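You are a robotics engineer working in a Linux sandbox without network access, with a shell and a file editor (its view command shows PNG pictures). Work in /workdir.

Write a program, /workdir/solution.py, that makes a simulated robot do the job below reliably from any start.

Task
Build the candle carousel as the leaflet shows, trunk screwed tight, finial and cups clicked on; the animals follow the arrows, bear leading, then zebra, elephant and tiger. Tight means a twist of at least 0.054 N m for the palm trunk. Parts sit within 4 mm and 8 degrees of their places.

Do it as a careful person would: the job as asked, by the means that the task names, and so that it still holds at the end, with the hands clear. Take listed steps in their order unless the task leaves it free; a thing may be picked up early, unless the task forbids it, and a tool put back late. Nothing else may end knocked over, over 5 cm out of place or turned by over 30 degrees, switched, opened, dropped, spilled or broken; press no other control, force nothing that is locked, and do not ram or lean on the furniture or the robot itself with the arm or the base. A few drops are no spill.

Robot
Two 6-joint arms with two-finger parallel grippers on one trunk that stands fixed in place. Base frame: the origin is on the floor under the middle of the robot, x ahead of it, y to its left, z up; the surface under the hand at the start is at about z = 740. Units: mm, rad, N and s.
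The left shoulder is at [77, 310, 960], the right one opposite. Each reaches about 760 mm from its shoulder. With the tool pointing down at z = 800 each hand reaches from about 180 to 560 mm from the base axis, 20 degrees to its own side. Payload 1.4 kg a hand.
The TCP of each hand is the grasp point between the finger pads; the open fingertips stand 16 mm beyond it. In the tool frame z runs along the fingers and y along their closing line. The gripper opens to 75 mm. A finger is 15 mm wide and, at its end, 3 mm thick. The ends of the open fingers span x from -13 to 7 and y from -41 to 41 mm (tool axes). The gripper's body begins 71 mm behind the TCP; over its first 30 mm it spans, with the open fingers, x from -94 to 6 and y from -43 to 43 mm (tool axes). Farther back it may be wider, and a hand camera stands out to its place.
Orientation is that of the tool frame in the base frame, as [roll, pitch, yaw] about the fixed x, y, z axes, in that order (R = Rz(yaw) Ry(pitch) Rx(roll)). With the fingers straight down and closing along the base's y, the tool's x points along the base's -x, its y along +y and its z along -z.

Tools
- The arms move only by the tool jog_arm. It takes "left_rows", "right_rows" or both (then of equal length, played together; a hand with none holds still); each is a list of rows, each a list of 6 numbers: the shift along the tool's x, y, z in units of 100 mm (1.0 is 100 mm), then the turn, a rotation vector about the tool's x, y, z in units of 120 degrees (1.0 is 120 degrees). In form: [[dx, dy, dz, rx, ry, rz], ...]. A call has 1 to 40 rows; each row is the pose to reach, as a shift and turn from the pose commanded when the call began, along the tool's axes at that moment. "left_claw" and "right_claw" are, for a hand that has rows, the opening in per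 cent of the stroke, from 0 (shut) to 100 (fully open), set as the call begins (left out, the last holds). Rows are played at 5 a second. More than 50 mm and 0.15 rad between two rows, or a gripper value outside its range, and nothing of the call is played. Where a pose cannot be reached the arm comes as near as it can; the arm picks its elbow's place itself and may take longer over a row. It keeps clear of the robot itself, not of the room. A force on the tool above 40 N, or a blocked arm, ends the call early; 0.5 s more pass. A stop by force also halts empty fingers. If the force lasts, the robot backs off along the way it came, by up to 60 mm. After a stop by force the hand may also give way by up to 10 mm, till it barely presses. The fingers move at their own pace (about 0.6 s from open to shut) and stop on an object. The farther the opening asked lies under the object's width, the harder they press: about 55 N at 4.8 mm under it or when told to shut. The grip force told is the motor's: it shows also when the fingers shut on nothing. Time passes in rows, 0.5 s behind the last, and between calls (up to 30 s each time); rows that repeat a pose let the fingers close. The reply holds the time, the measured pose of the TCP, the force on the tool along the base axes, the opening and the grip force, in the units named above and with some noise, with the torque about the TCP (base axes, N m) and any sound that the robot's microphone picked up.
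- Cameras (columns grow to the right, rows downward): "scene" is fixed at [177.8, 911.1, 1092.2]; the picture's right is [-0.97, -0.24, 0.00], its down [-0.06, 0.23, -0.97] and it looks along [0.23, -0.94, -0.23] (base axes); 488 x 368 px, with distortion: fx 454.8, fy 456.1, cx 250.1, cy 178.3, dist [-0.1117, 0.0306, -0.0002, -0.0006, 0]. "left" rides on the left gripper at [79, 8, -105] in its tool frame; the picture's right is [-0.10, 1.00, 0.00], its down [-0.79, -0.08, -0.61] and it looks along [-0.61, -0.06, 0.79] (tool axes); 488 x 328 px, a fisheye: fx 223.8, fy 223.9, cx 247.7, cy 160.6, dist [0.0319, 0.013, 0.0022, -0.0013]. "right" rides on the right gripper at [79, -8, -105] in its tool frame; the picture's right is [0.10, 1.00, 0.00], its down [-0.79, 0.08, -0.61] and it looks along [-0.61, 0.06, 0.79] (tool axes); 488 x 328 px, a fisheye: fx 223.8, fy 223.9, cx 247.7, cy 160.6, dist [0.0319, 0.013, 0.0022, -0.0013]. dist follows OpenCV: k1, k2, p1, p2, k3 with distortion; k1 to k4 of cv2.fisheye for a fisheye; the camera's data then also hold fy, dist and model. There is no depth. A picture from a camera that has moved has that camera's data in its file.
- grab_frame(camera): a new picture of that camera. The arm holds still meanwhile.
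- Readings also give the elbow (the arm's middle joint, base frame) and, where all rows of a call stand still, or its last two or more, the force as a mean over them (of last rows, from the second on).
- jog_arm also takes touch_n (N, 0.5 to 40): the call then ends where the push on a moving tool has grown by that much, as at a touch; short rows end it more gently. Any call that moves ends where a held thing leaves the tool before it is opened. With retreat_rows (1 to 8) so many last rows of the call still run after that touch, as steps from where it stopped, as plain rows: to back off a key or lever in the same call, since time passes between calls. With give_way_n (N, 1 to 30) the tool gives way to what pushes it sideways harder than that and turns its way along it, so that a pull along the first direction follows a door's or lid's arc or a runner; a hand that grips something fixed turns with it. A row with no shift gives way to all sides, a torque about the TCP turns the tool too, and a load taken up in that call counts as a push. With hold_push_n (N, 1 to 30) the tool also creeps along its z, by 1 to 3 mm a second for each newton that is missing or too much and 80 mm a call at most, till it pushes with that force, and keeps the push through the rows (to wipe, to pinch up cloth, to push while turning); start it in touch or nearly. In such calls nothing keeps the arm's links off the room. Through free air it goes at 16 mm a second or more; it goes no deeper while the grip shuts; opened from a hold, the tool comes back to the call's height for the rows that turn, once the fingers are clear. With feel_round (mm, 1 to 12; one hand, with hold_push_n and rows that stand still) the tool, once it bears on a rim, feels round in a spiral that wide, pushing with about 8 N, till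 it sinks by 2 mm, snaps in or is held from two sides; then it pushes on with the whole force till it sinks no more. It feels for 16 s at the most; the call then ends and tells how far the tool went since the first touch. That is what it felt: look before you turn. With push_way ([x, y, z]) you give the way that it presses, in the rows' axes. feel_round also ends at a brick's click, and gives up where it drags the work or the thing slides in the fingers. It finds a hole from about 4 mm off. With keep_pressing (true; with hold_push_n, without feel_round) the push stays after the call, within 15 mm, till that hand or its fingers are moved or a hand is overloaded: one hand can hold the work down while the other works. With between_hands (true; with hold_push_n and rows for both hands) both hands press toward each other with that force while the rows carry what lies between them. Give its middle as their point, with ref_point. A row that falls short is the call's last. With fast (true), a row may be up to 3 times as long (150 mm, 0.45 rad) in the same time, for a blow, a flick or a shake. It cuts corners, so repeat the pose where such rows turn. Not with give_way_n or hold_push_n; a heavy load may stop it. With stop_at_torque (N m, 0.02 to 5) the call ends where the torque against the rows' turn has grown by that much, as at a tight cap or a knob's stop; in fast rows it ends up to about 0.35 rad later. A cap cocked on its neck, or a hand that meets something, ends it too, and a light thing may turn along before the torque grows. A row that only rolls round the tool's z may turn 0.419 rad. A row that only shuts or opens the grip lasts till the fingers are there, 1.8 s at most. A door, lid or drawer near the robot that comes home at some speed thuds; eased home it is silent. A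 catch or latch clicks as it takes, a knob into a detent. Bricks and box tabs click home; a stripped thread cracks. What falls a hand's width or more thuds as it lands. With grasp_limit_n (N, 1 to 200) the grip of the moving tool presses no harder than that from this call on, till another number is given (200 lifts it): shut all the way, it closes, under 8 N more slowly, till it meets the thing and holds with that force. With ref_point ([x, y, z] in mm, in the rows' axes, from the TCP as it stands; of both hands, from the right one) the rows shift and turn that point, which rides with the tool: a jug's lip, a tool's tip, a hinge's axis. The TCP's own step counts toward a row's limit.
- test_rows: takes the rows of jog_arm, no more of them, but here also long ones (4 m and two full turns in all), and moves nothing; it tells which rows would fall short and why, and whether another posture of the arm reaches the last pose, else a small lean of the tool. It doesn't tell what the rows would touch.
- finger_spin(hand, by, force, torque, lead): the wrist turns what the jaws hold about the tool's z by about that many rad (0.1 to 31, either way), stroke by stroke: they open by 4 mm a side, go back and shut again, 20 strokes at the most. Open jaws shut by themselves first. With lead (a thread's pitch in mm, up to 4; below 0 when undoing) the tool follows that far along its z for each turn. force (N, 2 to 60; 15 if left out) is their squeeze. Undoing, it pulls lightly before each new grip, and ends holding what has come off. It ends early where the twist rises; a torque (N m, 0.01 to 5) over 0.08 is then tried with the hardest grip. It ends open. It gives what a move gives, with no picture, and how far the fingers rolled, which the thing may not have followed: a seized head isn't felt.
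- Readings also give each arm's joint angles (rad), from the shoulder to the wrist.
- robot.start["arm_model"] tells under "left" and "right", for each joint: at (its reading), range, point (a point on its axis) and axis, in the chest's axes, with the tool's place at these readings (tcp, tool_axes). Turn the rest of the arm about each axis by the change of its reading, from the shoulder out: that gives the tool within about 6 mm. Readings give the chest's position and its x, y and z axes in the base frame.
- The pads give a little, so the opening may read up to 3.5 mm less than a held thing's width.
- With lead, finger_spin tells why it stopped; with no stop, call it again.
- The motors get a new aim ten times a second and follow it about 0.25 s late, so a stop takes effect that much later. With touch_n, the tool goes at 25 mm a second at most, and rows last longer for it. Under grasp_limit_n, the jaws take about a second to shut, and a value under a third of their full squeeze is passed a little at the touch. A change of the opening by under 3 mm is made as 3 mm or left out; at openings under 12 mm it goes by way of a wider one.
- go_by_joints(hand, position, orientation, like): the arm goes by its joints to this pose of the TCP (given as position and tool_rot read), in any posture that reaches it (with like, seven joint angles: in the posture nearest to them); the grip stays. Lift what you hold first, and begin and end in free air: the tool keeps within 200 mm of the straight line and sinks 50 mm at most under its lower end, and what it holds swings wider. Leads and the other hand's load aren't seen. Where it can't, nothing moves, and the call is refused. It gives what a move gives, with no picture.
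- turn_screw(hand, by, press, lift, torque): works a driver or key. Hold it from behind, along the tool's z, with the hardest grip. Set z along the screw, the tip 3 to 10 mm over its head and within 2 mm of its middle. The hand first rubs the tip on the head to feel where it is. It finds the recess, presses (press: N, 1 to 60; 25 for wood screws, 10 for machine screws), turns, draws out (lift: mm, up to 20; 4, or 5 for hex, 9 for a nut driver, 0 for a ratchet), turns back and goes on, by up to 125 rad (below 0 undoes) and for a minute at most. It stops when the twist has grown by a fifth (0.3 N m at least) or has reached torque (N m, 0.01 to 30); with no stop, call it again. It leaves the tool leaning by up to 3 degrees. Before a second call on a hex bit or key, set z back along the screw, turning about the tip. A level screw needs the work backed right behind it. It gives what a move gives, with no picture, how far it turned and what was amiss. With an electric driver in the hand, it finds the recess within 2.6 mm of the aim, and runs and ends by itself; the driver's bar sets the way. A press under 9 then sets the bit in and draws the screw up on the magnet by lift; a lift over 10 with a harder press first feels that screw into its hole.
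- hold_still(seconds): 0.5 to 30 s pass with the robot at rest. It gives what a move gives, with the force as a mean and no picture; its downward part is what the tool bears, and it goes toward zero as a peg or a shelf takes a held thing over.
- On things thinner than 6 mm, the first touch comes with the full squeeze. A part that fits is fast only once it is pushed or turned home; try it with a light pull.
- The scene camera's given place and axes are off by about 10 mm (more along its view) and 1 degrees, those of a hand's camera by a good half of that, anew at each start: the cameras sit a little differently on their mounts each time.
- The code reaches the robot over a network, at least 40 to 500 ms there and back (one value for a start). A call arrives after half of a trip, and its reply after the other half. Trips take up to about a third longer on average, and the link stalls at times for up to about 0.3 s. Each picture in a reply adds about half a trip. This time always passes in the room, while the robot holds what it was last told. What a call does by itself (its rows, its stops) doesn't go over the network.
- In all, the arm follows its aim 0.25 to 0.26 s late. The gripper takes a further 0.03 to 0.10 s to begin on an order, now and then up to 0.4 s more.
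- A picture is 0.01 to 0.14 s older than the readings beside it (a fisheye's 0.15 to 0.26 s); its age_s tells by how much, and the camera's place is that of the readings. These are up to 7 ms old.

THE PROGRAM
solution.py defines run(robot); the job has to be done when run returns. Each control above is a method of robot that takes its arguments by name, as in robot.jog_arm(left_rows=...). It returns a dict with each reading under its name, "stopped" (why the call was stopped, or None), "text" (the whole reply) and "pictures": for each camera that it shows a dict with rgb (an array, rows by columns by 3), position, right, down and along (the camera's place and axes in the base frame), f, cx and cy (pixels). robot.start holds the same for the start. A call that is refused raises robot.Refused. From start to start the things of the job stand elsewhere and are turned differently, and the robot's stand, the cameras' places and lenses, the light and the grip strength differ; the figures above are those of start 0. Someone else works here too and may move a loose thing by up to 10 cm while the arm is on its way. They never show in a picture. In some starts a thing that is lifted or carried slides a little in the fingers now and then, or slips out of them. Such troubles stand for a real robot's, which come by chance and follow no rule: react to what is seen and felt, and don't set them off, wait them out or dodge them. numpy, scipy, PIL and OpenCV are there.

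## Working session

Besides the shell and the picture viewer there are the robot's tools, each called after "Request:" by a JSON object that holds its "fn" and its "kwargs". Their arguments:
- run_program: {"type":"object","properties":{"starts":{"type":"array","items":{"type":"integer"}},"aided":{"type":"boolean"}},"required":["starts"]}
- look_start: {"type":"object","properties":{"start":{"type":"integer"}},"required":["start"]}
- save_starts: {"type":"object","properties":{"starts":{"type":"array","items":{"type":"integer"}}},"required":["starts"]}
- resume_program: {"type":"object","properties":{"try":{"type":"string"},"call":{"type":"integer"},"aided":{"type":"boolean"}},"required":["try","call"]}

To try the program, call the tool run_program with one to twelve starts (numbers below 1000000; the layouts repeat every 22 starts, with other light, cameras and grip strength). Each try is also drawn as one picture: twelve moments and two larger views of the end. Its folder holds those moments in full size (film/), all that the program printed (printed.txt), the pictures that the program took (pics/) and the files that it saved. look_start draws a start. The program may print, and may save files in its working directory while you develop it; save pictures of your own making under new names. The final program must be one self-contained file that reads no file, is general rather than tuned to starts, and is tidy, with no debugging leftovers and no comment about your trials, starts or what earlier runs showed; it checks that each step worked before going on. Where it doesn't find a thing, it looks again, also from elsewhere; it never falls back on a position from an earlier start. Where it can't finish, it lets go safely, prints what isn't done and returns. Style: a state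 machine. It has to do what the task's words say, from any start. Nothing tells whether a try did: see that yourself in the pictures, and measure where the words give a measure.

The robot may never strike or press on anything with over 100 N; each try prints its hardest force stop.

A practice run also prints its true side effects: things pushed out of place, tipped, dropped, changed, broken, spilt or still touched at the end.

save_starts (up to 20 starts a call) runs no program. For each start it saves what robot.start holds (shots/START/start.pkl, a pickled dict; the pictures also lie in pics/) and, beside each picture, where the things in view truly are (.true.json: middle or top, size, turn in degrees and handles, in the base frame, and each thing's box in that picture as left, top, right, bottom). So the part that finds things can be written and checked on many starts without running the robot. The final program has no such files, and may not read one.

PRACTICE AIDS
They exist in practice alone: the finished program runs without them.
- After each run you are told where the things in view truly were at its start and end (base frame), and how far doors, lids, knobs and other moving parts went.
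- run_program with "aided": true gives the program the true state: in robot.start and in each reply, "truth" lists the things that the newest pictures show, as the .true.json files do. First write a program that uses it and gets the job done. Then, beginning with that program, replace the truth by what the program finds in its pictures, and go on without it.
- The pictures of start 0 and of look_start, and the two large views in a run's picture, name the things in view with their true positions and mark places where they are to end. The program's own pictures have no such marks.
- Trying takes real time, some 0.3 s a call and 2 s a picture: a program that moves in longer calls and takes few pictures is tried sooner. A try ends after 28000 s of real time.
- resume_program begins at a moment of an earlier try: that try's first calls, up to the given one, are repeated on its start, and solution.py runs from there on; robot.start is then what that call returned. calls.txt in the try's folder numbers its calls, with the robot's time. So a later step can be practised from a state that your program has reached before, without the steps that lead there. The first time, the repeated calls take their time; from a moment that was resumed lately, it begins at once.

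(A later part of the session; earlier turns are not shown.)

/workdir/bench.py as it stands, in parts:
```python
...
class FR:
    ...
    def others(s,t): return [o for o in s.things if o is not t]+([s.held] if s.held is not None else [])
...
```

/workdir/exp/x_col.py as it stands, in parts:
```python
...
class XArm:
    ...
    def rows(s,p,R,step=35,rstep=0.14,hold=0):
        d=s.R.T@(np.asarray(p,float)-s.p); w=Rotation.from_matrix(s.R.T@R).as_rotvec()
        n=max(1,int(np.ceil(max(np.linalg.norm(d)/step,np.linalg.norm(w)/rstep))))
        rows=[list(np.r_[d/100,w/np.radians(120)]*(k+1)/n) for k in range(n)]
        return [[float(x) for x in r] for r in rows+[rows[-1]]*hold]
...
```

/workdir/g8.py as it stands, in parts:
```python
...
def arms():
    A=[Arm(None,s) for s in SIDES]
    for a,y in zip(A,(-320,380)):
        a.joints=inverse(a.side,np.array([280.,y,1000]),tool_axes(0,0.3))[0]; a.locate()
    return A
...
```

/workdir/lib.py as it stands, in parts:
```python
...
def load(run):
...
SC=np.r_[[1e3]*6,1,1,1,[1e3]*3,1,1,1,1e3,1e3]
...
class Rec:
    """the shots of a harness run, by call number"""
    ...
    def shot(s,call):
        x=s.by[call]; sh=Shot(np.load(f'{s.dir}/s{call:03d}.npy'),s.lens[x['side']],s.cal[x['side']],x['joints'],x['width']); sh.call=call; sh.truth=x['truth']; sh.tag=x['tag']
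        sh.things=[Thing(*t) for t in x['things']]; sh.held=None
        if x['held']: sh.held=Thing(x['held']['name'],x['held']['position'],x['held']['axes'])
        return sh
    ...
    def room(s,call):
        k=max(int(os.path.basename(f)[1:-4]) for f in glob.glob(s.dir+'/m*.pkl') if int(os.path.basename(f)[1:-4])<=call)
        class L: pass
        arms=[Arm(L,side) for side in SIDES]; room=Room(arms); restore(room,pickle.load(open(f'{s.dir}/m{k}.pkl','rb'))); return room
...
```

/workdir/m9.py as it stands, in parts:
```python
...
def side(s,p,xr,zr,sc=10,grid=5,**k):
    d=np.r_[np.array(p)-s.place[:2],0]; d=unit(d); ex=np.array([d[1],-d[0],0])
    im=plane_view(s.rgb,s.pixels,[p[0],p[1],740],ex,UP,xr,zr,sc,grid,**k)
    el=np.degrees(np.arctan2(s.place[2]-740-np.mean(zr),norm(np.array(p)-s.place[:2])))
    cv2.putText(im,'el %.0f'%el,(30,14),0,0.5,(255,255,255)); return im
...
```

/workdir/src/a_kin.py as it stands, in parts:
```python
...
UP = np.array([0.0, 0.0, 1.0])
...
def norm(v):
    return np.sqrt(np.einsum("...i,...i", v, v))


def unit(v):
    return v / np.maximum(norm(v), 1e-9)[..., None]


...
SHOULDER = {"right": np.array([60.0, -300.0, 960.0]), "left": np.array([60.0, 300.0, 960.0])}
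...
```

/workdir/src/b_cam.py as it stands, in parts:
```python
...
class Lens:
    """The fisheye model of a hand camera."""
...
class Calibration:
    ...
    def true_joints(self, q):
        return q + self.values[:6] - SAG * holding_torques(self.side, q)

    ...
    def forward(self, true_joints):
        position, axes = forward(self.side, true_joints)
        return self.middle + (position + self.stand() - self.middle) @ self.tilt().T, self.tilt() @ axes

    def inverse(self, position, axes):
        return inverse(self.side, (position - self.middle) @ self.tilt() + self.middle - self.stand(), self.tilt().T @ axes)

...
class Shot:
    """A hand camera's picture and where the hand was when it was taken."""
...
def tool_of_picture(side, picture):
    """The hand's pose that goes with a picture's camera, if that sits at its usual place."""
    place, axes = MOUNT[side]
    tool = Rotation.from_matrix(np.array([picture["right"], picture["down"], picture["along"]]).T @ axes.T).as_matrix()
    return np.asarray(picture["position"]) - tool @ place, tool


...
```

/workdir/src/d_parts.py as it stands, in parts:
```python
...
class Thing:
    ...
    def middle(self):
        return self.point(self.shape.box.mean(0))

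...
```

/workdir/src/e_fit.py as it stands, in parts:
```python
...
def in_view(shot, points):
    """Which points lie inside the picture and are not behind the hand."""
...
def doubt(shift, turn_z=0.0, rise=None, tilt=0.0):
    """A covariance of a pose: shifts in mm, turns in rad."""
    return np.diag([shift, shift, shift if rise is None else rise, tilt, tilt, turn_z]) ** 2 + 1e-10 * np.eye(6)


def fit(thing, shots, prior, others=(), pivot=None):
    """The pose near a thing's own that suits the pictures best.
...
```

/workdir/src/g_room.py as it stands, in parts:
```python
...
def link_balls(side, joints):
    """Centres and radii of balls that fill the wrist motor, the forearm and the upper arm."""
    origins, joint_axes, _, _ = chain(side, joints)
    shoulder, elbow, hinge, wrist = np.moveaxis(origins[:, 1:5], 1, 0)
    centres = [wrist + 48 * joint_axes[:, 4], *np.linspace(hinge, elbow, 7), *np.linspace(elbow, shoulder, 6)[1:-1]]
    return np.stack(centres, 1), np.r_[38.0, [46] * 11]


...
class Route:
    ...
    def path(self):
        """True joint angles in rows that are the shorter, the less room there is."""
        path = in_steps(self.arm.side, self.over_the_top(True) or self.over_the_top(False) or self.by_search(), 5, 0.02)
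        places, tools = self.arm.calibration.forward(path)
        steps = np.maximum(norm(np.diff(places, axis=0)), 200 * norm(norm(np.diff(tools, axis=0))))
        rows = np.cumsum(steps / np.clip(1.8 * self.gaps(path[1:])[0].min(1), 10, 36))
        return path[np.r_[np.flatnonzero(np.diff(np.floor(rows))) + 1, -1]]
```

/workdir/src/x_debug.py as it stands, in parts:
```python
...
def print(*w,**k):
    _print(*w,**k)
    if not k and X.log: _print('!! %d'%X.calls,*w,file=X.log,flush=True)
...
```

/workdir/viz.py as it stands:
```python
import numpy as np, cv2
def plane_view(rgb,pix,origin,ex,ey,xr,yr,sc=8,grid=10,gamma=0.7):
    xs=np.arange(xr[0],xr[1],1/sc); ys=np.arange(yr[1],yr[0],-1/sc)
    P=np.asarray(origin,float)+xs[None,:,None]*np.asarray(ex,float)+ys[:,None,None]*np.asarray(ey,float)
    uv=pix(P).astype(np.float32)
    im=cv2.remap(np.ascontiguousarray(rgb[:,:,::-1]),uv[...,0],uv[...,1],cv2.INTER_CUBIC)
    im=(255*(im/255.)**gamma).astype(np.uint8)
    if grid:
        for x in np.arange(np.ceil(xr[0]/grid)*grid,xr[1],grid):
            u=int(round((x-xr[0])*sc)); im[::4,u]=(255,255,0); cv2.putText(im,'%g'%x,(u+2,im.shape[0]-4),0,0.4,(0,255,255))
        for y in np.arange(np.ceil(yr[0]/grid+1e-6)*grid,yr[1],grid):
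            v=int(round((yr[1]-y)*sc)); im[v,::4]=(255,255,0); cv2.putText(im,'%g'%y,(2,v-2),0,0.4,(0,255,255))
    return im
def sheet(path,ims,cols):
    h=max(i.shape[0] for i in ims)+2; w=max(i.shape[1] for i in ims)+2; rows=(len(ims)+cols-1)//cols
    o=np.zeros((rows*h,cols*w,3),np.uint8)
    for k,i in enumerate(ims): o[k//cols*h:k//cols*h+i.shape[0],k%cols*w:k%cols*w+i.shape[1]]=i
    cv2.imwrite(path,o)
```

View /workdir/v/a.png

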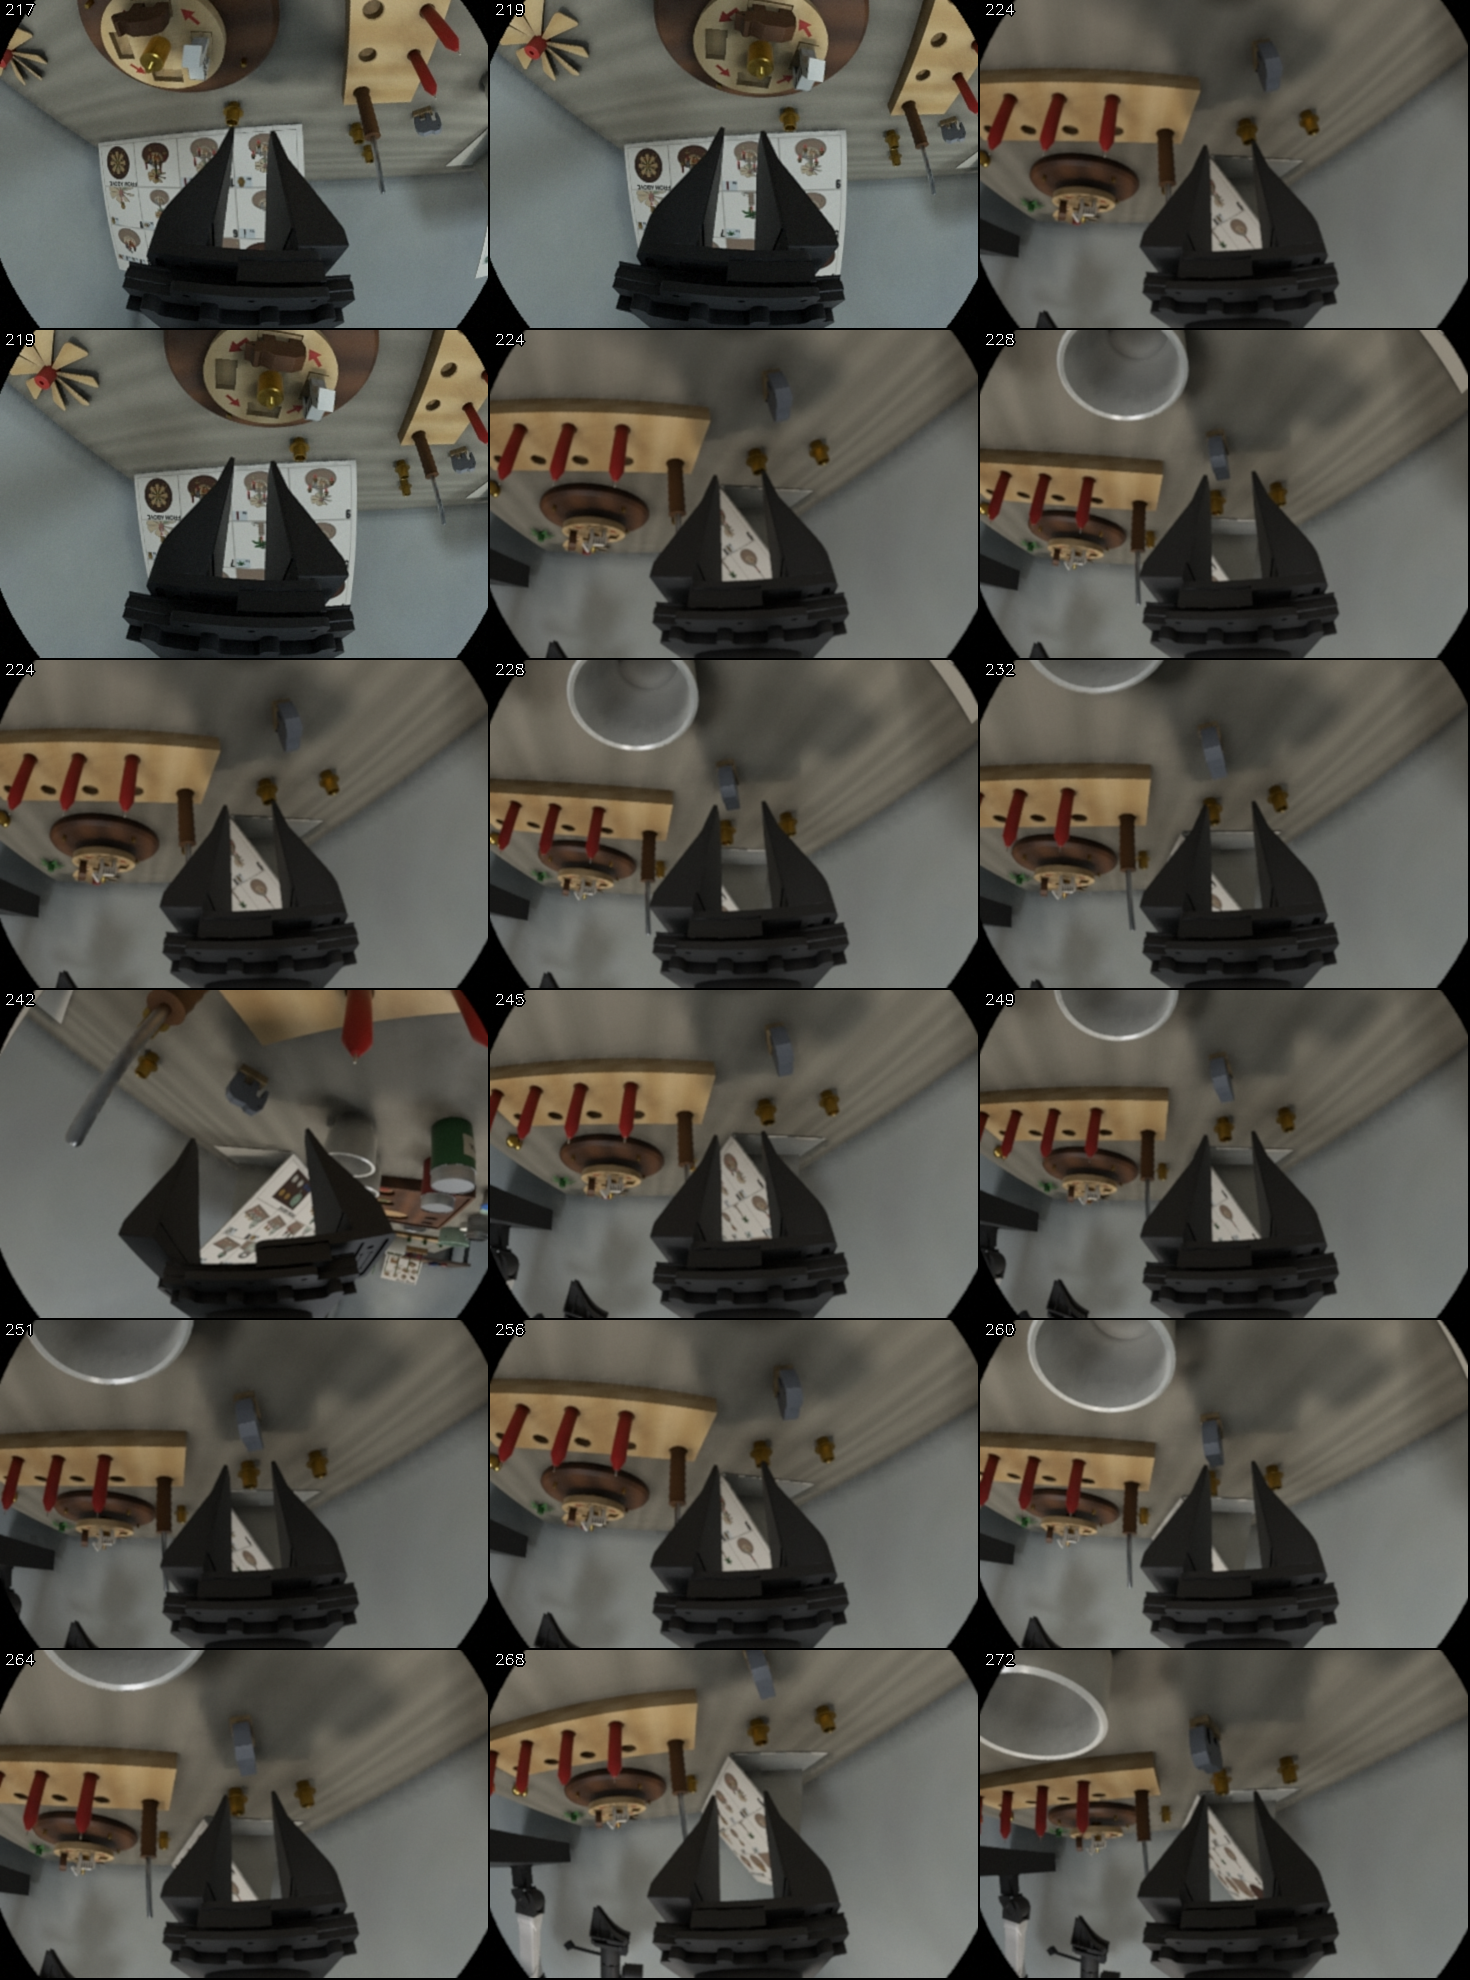

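```bash
cd /workdir; cat > t1.py <<'E'
from lib import *
import sys
for k in (89,91,92,94,97,98):
    R=Rec('053_start%d'%k); rows=[]
    for c in sorted(R.by):
        x=R.by[c]; reach=inverse(x['side'],*forward(x['side'],x['joints']))[1]
        if c<70 or reach>14 or x['held']: continue
        s=R.shot(c); o=[]; rad=unit((s.tcp-SHOULDER[s.side])*[1,1,0]); F=np.array([rad,np.cross(UP,rad),UP])
        T=[t for t in s.things if t.name in('rack','base','cup','candle','trunk','tiger','finial') and in_view(s,t.middle()[None])[0] and norm(t.middle()-s.place)<240]
        for t in sorted(T,key=lambda t:norm(t.middle()-s.place))[:3]:
            f=fit(t,[s],doubt(4.0),[u for u in s.things if u is not t])
            if f.match>0.6: o.append('%s%s'%(t.name[:3],(F@(f.position-t.position)).round().astype(int)))
        if o: rows.append((reach,'%d %d %s reach %.1f %s lean %.2f '%(k,c,s.side[0],reach,s.joints.round(2),s.joints[1:4].sum())+' '.join(o)))
    for r in sorted(rows)[:9]: print(r[1])
E
python3 t1.py
```

```text
89 897 l reach 5.5 [-0.29  1.46 -1.04 -1.42 -0.13 -0.49] lean -1.01 cup[ -3  -1 -10]
89 205 r reach 5.5 [ 0.38  1.1  -1.04 -0.24 -0.19 -0.82] lean -0.18 bas[-4  0 -4]
89 882 l reach 5.7 [-0.29  1.44 -1.03 -1.45 -0.14 -0.49] lean -1.04 cup[-4  1 -8]
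89 912 l reach 7.0 [-0.29  1.43 -1.   -1.44 -0.13 -0.49] lean -1.01 cup[ 3 -1 -1]
89 748 l reach 7.7 [-0.5   1.36 -0.98 -1.22  0.38  0.3 ] lean -0.85 can[ 1  1 -1] cup[ 1 -1 -2] cup[ 0 -2 -1]
89 245 r reach 9.6 [ 0.32  1.06 -0.94 -0.3   0.27  0.76] lean -0.18 bas[-2  1 -2]
89 979 r reach 11.6 [-0.08  1.2  -0.91 -0.15  1.1   1.65] lean 0.14 cup[ 1 -5  2] cup[ 1 -1  1] tru[ 2 -3  3]
89 933 l reach 12.1 [-0.25  1.11 -0.9  -0.8  -0.19 -0.89] lean -0.59 can[ 2 -1 -2] can[ 1 -1 -1]
89 726 r reach 12.5 [ 0.26  0.77 -0.89 -0.34  0.07  0.08] lean -0.46 fin[-4  0  4] tru[-1  1  0]
91 1179 l reach 3.7 [-0.27  1.35 -1.09 -1.32 -0.08 -0.02] lean -1.06 cup[ 0 -1 -2]
91 1181 l reach 4.8 [-0.42  1.33 -1.06 -1.33  0.06  0.05] lean -1.06 cup[ 2  2 -1]
91 1584 l reach 5.6 [-0.46  1.29 -1.04 -1.04 -0.96 -0.65] lean -0.78 can[-1  1 -2] cup[-1  0  0] can[-1 -3 -1]
91 1223 r reach 6.1 [ 0.65  1.25 -1.02 -0.26 -0.61  1.51] lean -0.03 cup[11  1  5]
91 1214 l reach 6.7 [-0.52  1.32 -1.01 -1.02 -0.87 -0.7 ] lean -0.71 cup[ 1 -3  1] cup[ 0 -2  0] bas[ 0 -1 -1]
91 1183 l reach 7.9 [-0.34  1.4  -0.98 -1.48 -0.01  0.01] lean -1.06 cup[-1 -1 -1]
91 1218 l reach 9.6 [-0.48  1.22 -0.94 -0.96 -0.89 -0.74] lean -0.69 cup[-1  2  1] cup[ 0  0 -1] tru[ 1 -2  2]
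91 433 r reach 10.5 [ 0.44  1.06 -0.93 -0.68  0.    1.42] lean -0.55 tig[6 0 4] bas[7 1 3]
91 611 r reach 10.8 [ 0.17  0.96 -0.92 -0.47  0.61  1.06] lean -0.43 tru[2 1 0]
92 648 r reach 2.4 [ 0.63  1.06 -1.14 -0.07 -0.62  1.81] lean -0.14 fin[1 0 2]
92 586 r reach 3.5 [ 0.06  1.37 -1.1  -1.14  0.3   0.21] lean -0.86 fin[-1 -1  2]
92 286 r reach 3.5 [ 0.53  1.19 -1.1  -0.57 -0.54 -0.8 ] lean -0.48 tru[ 2  2 -1] bas[-1  6 -1]
92 381 r reach 8.3 [ 0.17  0.98 -0.97 -0.29  0.67  1.09] lean -0.28 tru[0 3 3]
92 582 r reach 8.4 [ 0.14  1.36 -0.97 -1.22  0.23  0.16] lean -0.82 fin[-2 -1 -1]
92 492 r reach 9.3 [ 0.16  0.97 -0.95 -0.29  0.67  1.09] lean -0.28 tru[-3 -4  1]
92 654 r reach 12.7 [ 0.42  0.78 -0.89 -0.49 -0.04 -0.12] lean -0.60 fin[-3  0  4]
92 593 r reach 13.3 [ 0.11  1.33 -0.88 -1.28  0.42  0.45] lean -0.82 fin[ 1 -1  0]
94 708 l reach 0.8 [-0.48  1.33 -1.22 -0.31 -0.11 -1.12] lean -0.20 can[-1 -1  0] can[-1 -1  0] fin[-3 -2 -2]
94 1298 l reach 1.7 [-0.4   1.33 -1.17 -0.47 -1.01 -1.08] lean -0.31 cup[-4  3  0] cup[-3  1 -1]
94 1310 r reach 4.1 [ 0.58  1.25 -1.08 -0.63  0.03  1.36] lean -0.46 cup[-5 -4  2] cup[-4 -3  1]
94 1296 l reach 4.7 [-0.43  1.33 -1.06 -0.64 -1.   -1.04] lean -0.36 cup[ 1 -2  1] cup[-1  0  1] bas[ 0  0 -1]
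94 1313 r reach 10.1 [ 0.72  1.19 -0.94 -0.35 -0.58  1.75] lean -0.10 fin[-1  2  0] tru[6 4 0] tig[2 5 0]
94 710 l reach 10.3 [-0.51  1.21 -0.93 -0.47 -0.1  -1.09] lean -0.19 can[1 0 1] can[ 0 -1  0] fin[-2 -1  2]
97 1308 r reach 3.6 [ 1.01  1.28 -1.09 -0.12 -0.58  1.39] lean 0.07 can[-2  1 -1]
97 1086 r reach 5.2 [ 0.62  1.32 -1.05 -0.36 -0.6   1.66] lean -0.09 tru[ 1 -3  0] cup[1 0 3]
97 1084 r reach 7.1 [ 0.61  1.29 -1.   -0.4  -0.58  1.66] lean -0.11 tru[-1 -2  1] cup[1 0 4]
97 1347 r reach 7.5 [ 0.51  1.04 -0.99 -0.49 -0.51 -1.51] lean -0.44 can[0 0 0] tru[2 3 2] can[ 1 -1 -1]
97 1355 r reach 10.1 [ 0.09  0.96 -0.93 -0.52  0.51  1.44] lean -0.49 can[-1 -2  2] tru[-2 -1  3]
97 653 r reach 10.5 [ 0.54  1.25 -0.93 -1.24 -0.13 -0.13] lean -0.91 cup[ 1  0 -1] cup[ 2 -3 -2]
97 1344 r reach 12.0 [-0.14  1.13 -0.9  -0.28  0.63 -1.62] lean -0.05 fin[ 3 -4  3]
98 1366 r reach 1.8 [ 0.79  1.38 -1.16 -0.19 -0.61  1.48] lean 0.03 tru[-1  0  3] cup[-1 -1  4] tig[0 0 3]
98 1675 l reach 4.8 [-0.46  1.25 -1.06 -0.29 -0.62  1.72] lean -0.09 can[0 1 0] tig[0 2 0]
98 1677 l reach 5.4 [-0.44  1.23 -1.04 -0.23 -0.62  1.69] lean -0.04 can[ 0  1 -2]
98 1383 r reach 7.1 [ 1.34  1.21 -1.   -0.29 -0.43  1.66] lean -0.08 can[-2  0  0] can[-2  0  0] cup[-1  0  2]
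98 441 l reach 8.1 [-0.78  1.07 -0.98 -0.31 -0.39 -1.08] lean -0.22 tig[0 2 3] bas[ 0 -1 -1]
98 1359 l reach 10.7 [-0.47  1.16 -0.92 -0.41 -0.96 -1.37] lean -0.18 cup[0 2 2] cup[0 1 0] bas[ 0  1 -1]
98 1627 r reach 13.2 [ 0.1   1.09 -0.88 -0.16  0.36 -1.28] lean 0.06 can[0 0 0]
```

```bash
cd /workdir; cat > t2.py <<'E'
from lib import *
R=Rec('053_start96'); room=R.room(219); C=room.clutter
xs=np.arange(500,860,12); ys=np.arange(400,60,-12)
print('    '+''.join('%4d'%x for x in xs))
for y in ys: print('%4d'%y+''.join('%4s'%('##' if np.isinf(h) else '%d'%h if h else '.') for h in [C.heights[int((x-60)/6),int((y+690)/6)] for x in xs]))
for c in (224,228,232,249,251,260,272):
    s=R.shot(c); L,r=link_balls('left',s.true_joints[None]); print(c,'tcp',s.tcp.round(),'cam',s.place.round(),'palm',(s.tcp+s.tool@[-82,0,-85]).round(),'motor',L[0,0].round(),'hinge',L[0,1].round())
a=cv2.imread('runs/053_start96/film/07_344s.png'); b=cv2.imread('runs/053_start96/film/08_480s.png'); cv2.imwrite('v/a.png',np.hstack([a,b]))
E
python3 t2.py
```

```text
     500 512 524 536 548 560 572 584 596 608 620 632 644 656 668 680 692 704 716 728 740 752 764 776 788 800 812 824 836 848
 400   .   .   .  24  24  24  12   .   .   .   .   . 130  ##  ##  ##  ##  ##  ##  ##  ##  ##  ##  ##  ##  ##  ##  ##  ##  ##
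 388   .   .  72  72  60  48  36  24   .   .   .   . 130  ##  ##  ##  ##  ##  ##  ##  ##  ##  ##  ##  ##  ##  ##  ##  ##  ##
 376   . 120 108  96  84  72  48  36  24   .   .   . 130  ##  ##  ##  ##  ##  ##  ##  ##  ##  ##  ##  ##  ##  ##  ##  ##  ##
 364   . 130 130 108  96  72  60  36  24   .   .   . 130  ##  ##  ##  ##  ##  ##  ##  ##  ##  ##  ##  ##  ##  ##  ##  ##  ##
 352   . 130 130 120  96  72  60  36  24   .   .   . 130  ##  ##  ##  ##  ## 130 130 130 130 130 130 130  48  36  36  24   .
 340   . 130 130 108  96  72  60  36  12   .   .   .   .   .  36  36  24   .   .   .   .   .   .   .   .   .   .   .   .   .
 328   . 130 120  96  84  60  36  12   .   .   .   .   .   .   .   .   .   .   .   .   .   .   .   .   .   .   .   .   .   .
 316   .   .   .  72  72  48  36  12   .   .   .   .   .   .   .   .   .   .   .   .   .   .   .   .   .   .   .   .   .   .
 304   .   .  84  84  60  36  24   .   .   .   .   .   .   .   .   .   .   .   .   .   .   .   .   .   .   .   .   .   .   .
 292   . 130 108  84  72  60  48  36   .   .   .   .   .   .   .   .   .   .   .   .   .   .   .   .   .   .   .   .   .   .
 280   . 108 108  96  84  72  60  36  24   .   .   .   .   .   .   .   .   .   .   .   .   .   .   .   .   .   .   .   .   .
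 268   . 108 108  96  84  72  60  36  24   .   .   .   .   .   .   .   .   .   .   .   .   .   .   .   .   .   .   .   .   .
 256   . 108 108  96  84  72  60  36  24   .   .   .   .   .   .   .   .   .   .   .   .   .   .   .   .   .   .   .   .   .
 244   .  96  96  84  72  60  48  24   .   .   .   .   .   .   .   .   .   .   .   .   .   .   .   .   .   .   .   .   .   .
 232   .   .   .  60  48  48  36   .   .   .   .   .   .   .   .   .   .   .   .   .   .   .   .   .   .   .   .   .   .   .
 220   .   .   .   .   .   .   .   .   .   .   .   .   .   .   .   .   .   .   .   .   .   .   .   .   .   .   .   .   .   .
 208   .   .   .   .   .   .   .   .   .   .   .   .   .   .   .   .   .   .   .   .   .   .   .   .   .   .   .   .   .   .
 196   .   .   .   .   .   .   .   .   .   .   .   .   .   .   .   .   .   .   .   .   .   .   .   .   .   .   .   .   .   .
 184   .   .   .   .   .   .   .   .   .   .   .   .   .   .   .   .   .   .   .   .   .   .   .   .   .   .   .   .   .   .
 172   .   .   .   .   .   .   .   .   .   .   .   .   .   .   .   .   .   .   .   .   .   .   .   .   .   .   .   .   .   .
 160   .   .   .   .   .   .   .   .   .   .   .   .   .   .   .   .   .   .   .   .   .   .   .   .   .   .   .   .   .   .
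 148   .   .   .   .   .   .   .   .   .   .   .   .   .   .   .   .   .   .   .   .   .   .   .   .   .   .   .   .   .   .
 136   .   .   .   .   .   .   .   .   .   .   .   .   .   .   .   .   .   .   .   .   .   .   .   .   .   .   .   .   .   .
 124   .   .   .   .   .   .   .   .   .   .   .   .   .   .   .   .   .   .   .   .   .   .   .   .   .   .   .   .   .   .
 112   .   .   .   .   .   .   .   .   .   .   .   .   .   .   .   .   .   .   .   .   .   .   .   .   .   .   .   .   .   .
 100   .   .   .   .   .   .   .   .   .   .   .   .   .   .   .   .   .   .   .   .   .   .   .   .   .   .   .   .   .   .
  88   .   .   .   .   .   .   .   .   .   .   .   .   .   .   .   .   .   .   .   .   .   .   .   .   .   .   .   .   .   .
  76   .   .   .   .   .   .   .   .   .   .   .   .   .   .   .   .   .   .   .   .   .   .   .   .   .   .   .   .   .   .
  64   .   .   .   .   .   .   .   .   .   .   .   .   .   .   .   .   .   .   .   .   .   .   .   .   .   .   .   .   .   .
224 tcp [574. 155. 842.] cam [516. 267. 901.] palm [577. 118. 954.] motor [ 600.  165. 1024.] hinge [ 529.  183. 1072.]
228 tcp [612. 210. 818.] cam [557. 322. 882.] palm [621. 172. 930.] motor [650. 223. 998.] hinge [ 581.  232. 1053.]
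232 tcp [617. 178. 824.] cam [557. 291. 882.] palm [617. 142. 937.] motor [ 639.  191. 1005.] hinge [ 567.  204. 1053.]
249 tcp [607. 198. 842.] cam [560. 320. 893.] palm [609. 170. 957.] motor [ 642.  229. 1019.] hinge [ 572.  237. 1072.]
251 tcp [613. 179. 811.] cam [566. 301. 862.] palm [616. 151. 926.] motor [648. 208. 988.] hinge [ 578.  219. 1041.]
260 tcp [621. 206. 813.] cam [563. 323. 865.] palm [629. 179. 928.] motor [655. 235. 991.] hinge [ 585.  243. 1044.]
272 tcp [630. 197. 819.] cam [593. 330. 844.] palm [623. 191. 937.] motor [659. 264. 985.] hinge [ 588.  268. 1036.]
```

View /workdir/v/a.png

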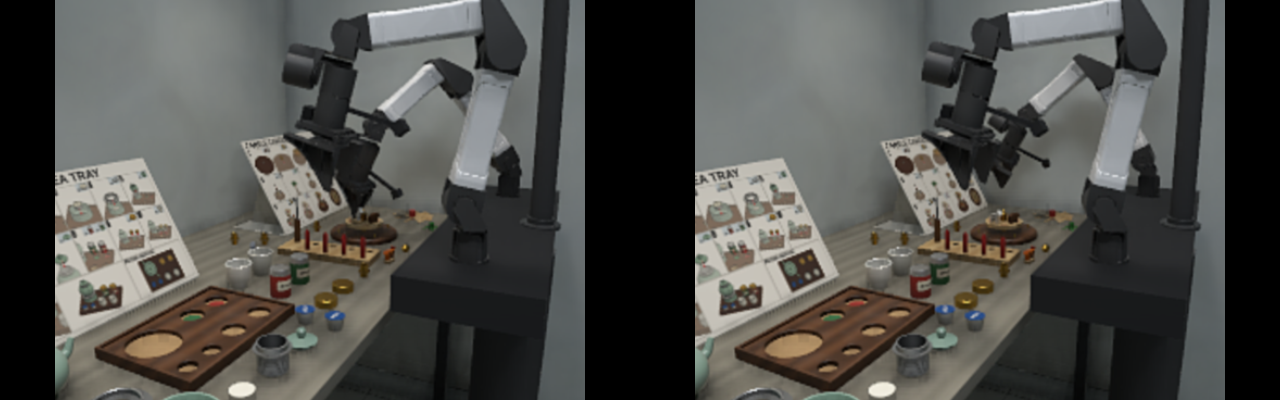

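```bash
cd /workdir; cat > t2.py <<'E'
from lib import *
R=Rec('053_start96'); room=R.room(219); a=room.arms[1]; print(a.calibration.values*SC,a.camera_ahead,a.lag*1000)
for c in (224,226,228,230,232,245,247,249,251,254,256,258,260,262,264):
    j=json.load(open('runs/053_start96/pics/%03d_left.json'%c)); j['rgb']=cv2.imread('runs/053_start96/pics/%03d_left.png'%c)[...,::-1].copy()
    p,A=tool_of_picture('left',j); p-=a.camera_ahead*np.array(j['along']); q,r=inverse('left',p,A)
    s=Shot(j['rgb'],Lens(j),a.calibration,q,29); o=[]
    for t in room.things:
        if t.name in('candle','elephant') and in_view(s,t.middle()[None])[0] and norm(t.middle()-s.place)<260:
            f=fit(t,[s],doubt(4.0),room.others(t))
            if f.match>0.5: o.append('%s%s%.2f'%(t.name[:3],(f.position-t.position).round().astype(int),f.match))
    print(c,p.round(1),A[:,2].round(3),A[:,1].round(3),q.round(3),'%.1f'%r,j['age_s'],*o[:2])
E
python3 t2.py
```

```text
[ -0.63   0.07  -8.24 -66.93  -5.9   26.46   0.26  -2.    -8.34   5.49   5.27  -2.83  -1.78   0.07   1.59   2.24  -6.22] -0.0032822023026752344 [[-3.34 -6.   -5.5  -6.43 -5.07 -3.  ]
 [ 2.88  5.49  6.6   4.44  5.14  3.86]]Traceback (most recent call last):
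  File "/workdir/t2.py", line 4, in <module>
    j=json.load(open('runs/053_start96/pics/%03d_left.json'%c)); j['rgb']=cv2.imread('runs/053_start96/pics/%03d_left.png'%c)[...,::-1].copy()
                ~~~~^^^^^^^^^^^^^^^^^^^^^^^^^^^^^^^^^^^^^^^^^^
FileNotFoundError: [Errno 2] No such file or directory: 'runs/053_start96/pics/224_left.json'
```

```bash
cd /workdir; ls runs/053_start96/pics | tr '\n' ' ' | cut -c1-2500
```

```text
000_left.json 000_left.png 000_right.json 000_right.png 000_scene.json 000_scene.png 007_right.json 007_right.png 009_right.json 009_right.png 012_right.json 012_right.png 014_right.json 014_right.png 017_right.json 017_right.png 019_right.json 019_right.png 022_right.json 022_right.png 024_right.json 024_right.png 027_right.json 027_right.png 029_right.json 029_right.png 032_right.json 032_right.png 034_right.json 034_right.png 037_right.json 037_right.png 039_right.json 039_right.png 043_left.json 043_left.png 045_left.json 045_left.png 048_left.json 048_left.png 050_left.json 050_left.png 053_left.json 053_left.png 055_left.json 055_left.png 058_left.json 058_left.png 060_left.json 060_left.png 063_left.json 063_left.png 065_left.json 065_left.png 068_left.json 068_left.png 070_left.json 070_left.png 073_left.json 073_left.png 075_left.json 075_left.png 083_right.json 083_right.png 086_right.json 086_right.png 088_right.json 088_right.png 095_right.json 095_right.png 097_right.json 097_right.png 099_right.json 099_right.png 102_right.json 102_right.png 104_left.json 104_left.png 107_left.json 107_left.png 121_right.json 121_right.png 123_right.json 123_right.png 125_right.json 125_right.png 129_right.json 129_right.png 131_right.json 131_right.png 133_right.json 133_right.png 140_right.json 140_right.png 142_right.json 142_right.png 144_right.json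 144_right.png 146_right.json 146_right.png 149_left.json 149_left.png 151_left.json 151_left.png 164_right.json 164_right.png 166_right.json 166_right.png 168_right.json 168_right.png 170_right.json 170_right.png 172_right.json 172_right.png 175_right.json 175_right.png 180_right.json 180_right.png 182_right.json 182_right.png 185_right.json 185_right.png 187_right.json 187_right.png 189_left.json 189_left.png 191_left.json 191_left.png 205_right.json 205_right.png 207_right.json 207_right.png 209_right.json 209_right.png 212_right.json 212_right.png 214_right.json 214_right.png 217_right.json 217_right.png 225_right.json 225_right.png 227_right.json 227_right.png 230_right.json 230_right.png 232_right.json 232_right.png 234_left.json 234_left.png 236_left.json 236_left.png 249_right.json 249_right.png 251_right.json 251_right.png 253_right.json 253_right.png 259_left.json 259_left.png 261_left.json 261_left.png 263_left.json 263_left.png 265_left.json 265_left.png 267_left.json 267_left.png 271_left.json 271_left.png 274_left.json 274_left.png 276_left.json 276_left.png 278_left.json 278_left.png 281_left.jso
```

```bash
cd /workdir; cat > t2.py <<'E'
from lib import *
R=Rec('053_start96'); room=R.room(219); a=room.arms[1]
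fs=[f for f in sorted(glob.glob('runs/053_start96/pics/*_left.json')) if 258<int(os.path.basename(f)[:-10])<320]
for f in fs:
    j=json.load(open(f)); j['rgb']=cv2.imread(f[:-4]+'png')[...,::-1].copy()
    p,A=tool_of_picture('left',j); p-=a.camera_ahead*np.array(j['along']); q,r=inverse('left',p,A)
    s=Shot(j['rgb'],Lens(j),a.calibration,q,29); o=[]
    for t in room.things:
        if t.name in('candle','elephant') and in_view(s,t.middle()[None])[0] and norm(t.middle()-s.place)<260:
            g=fit(t,[s],doubt(4.0),room.others(t))
            if g.match>0.5: o.append('%s%s%.2f'%(t.name[:3],(g.position-t.position).round().astype(int),g.match))
    print(f[-13:-10],p.round(1),(A[:,2]*100).round(1),(A[:,1]*100).round(1),q.round(3),'%.1f'%r,j['age_s'],*o[:2])
E
python3 t2.py
```

```text
259 [579.3 156.3 836. ] [ 25.9 -33.9 -90.5] [89.3 44.   9.1] [-0.25  0.94 -0.54 -0.76 -0.27 -0.84] 40.3 0.246 can[ 1 -3  0]0.92 can[ 1 -3  0]0.94
261 [614.4 211.6 812.7] [ 19.6 -33.4 -92.2] [89.6 44.3  3. ] [-0.13  1.3  -1.15 -0.4  -0.31 -0.95] 2.2 0.253
263 [617.1 211.5 814. ] [ 20.8 -33.5 -91.9] [89.5 44.3  4.1] [-0.13  1.29 -1.14 -0.41 -0.31 -0.95] 2.3 0.224 can[10 -5  1]0.89
265 [620.7 179.2 815.9] [ 27.5 -34.1 -89.9] [89.3 43.7 10.7] [-0.19  1.16 -0.88 -0.64 -0.29 -0.9 ] 13.1 0.234
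267 [622.  178.8 818.5] [ 27.9 -34.2 -89.8] [89.2 43.8 11. ] [-0.19  1.17 -0.89 -0.63 -0.29 -0.9 ] 12.3 0.248 can[ 3 -5  1]0.87 can[ 3 -4  0]0.97
271 [687.  224.4 805. ] [ 60.2 -50.7 -61.7] [75.2 62.  22.5] [-0.03  1.07 -0.46 -1.4  -0.51 -0.74] 48.5 0.253 ele[1 0 1]0.59
274 [581.7 181.5 835.9] [ 37.8 -14.1 -91.5] [ 91.1 -12.   39.5] [-0.3   0.78 -0.19 -1.01 -0.03 -1.42] 82.2 0.222 can[ 0 -3  1]0.57 ele[ 1 -3  1]0.53
276 [579.7 187.5 843.6] [ 41.5  -8.7 -90.6] [23.5 97.2  1.4] [-0.22  0.87 -0.44 -0.88  0.   -0.02] 50.8 0.245 can[ 2 -1 -2]0.92 ele[0 2 1]0.64
278 [567.  157.8 827.6] [ 48.8  31.4 -81.5] [-81.9  48.8 -30.2] [-0.35  0.77 -0.14 -1.04  0.48  1.36] 88.5 0.24 can[-1  0 -2]0.83 ele[-2 -2  1]0.74
281 [578.4 163.5 839.5] [ 21.  -43.9 -87.4] [92.8 37.1  3.7] [-0.2   0.94 -0.55 -0.71 -0.4  -0.94] 38.5 0.231 can[ 1 -3  0]0.90 can[ 1 -3  0]0.93
283 [612.  199.6 837.2] [ 20.4 -43.6 -87.7] [92.7 37.5  3. ] [-0.12  1.17 -0.98 -0.47 -0.42 -1.01] 7.9 0.249 can[-2  0 -1]0.83 ele[-4  5 -2]0.55
286 [611.9 199.7 836.9] [ 20.4 -43.6 -87.7] [92.7 37.5  2.9] [-0.12  1.17 -0.98 -0.47 -0.42 -1.01] 8.0 0.23 can[ 4 -4  0]0.88 ele[4 3 3]0.54
288 [617.6 178.8 806.1] [ 20.  -43.6 -87.7] [92.8 37.1  2.7] [-0.16  1.26 -1.03 -0.52 -0.41 -0.98] 5.9 0.221 can[ 6 -5  1]0.84 can[ 5 -5  0]0.98
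291 [576.8 158.3 825.6] [ 21.5 -39.7 -89.2] [88.4 46.7  0.5] [-0.22  0.98 -0.57 -0.73 -0.35 -0.81] 36.7 0.238
293 [579.3 158.1 828.5] [ 22.3 -39.9 -88.9] [88.4 46.7  1.3] [-0.22  0.98 -0.58 -0.73 -0.35 -0.81] 36.0 0.249 can[ 2 -3  1]0.91 can[ 1 -4  1]0.91
295 [627.6 207.4 810.6] [ 23.6 -41.3 -88. ] [88.5 46.6  1.9] [-0.11  1.32 -1.17 -0.46 -0.4  -0.92] 1.7 0.252
297 [626.1 207.6 808.4] [ 22.9 -41.2 -88.2] [88.5 46.6  1.2] [-0.11  1.32 -1.17 -0.45 -0.4  -0.92] 1.7 0.226 can[11 -6  2]0.83 can[ 9 -7  0]0.95
299 [624.  176.8 809.3] [ 24.5 -41.3 -87.7] [88.6 46.3  3. ] [-0.16  1.26 -1.03 -0.56 -0.38 -0.87] 5.7 0.242 can[10 -7  3]0.85 can[ 9 -7  2]0.97
301 [624.1 176.8 809.5] [ 24.6 -41.3 -87.7] [88.6 46.3  3. ] [-0.16  1.26 -1.03 -0.56 -0.38 -0.87] 5.7 0.25 can[ 7 -5  2]0.87 can[ 6 -6  0]0.98
306 [590.3 162.  856.4] [ 23.9 -62.2 -74.6] [95.4 29.3  6.2] [-0.13  0.9  -0.47 -0.83 -0.62 -1.03] 47.5 0.224 can[ 1 -3  0]0.86 can[ 0 -3 -1]0.95
308 [635.9 197.1 815.6] [ 21.2 -61.9 -75.6] [95.4 29.9  2.3] [-0.06  1.32 -1.15 -0.49 -0.65 -1.11] 2.1 0.235
310 [635.9 197.1 814.1] [ 21.1 -61.9 -75.6] [95.4 29.9  2.2] [-0.06  1.33 -1.15 -0.49 -0.65 -1.11] 2.1 0.253 can[ 9 -6  0]0.90 ele[11  1  3]0.62
312 [636.6 173.4 815.3] [ 26.3 -62.  -74. ] [95.2 29.1  9.4] [-0.1   1.16 -0.81 -0.77 -0.63 -1.07] 17.6 0.232
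316 [703.4 219.3 814.6] [ 61.3 -50.7 -60.6] [74.9 61.8 24. ] [-0.04  1.13 -0.59 -1.34 -0.5  -0.74] 34.8 0.241
318 [594.5 176.5 838.7] [ 38.4 -14.4 -91.2] [ 90.7 -12.5  40.2] [-0.3   0.83 -0.28 -0.97 -0.02 -1.42] 70.2 0.254 can[ 0 -3  0]0.93
```

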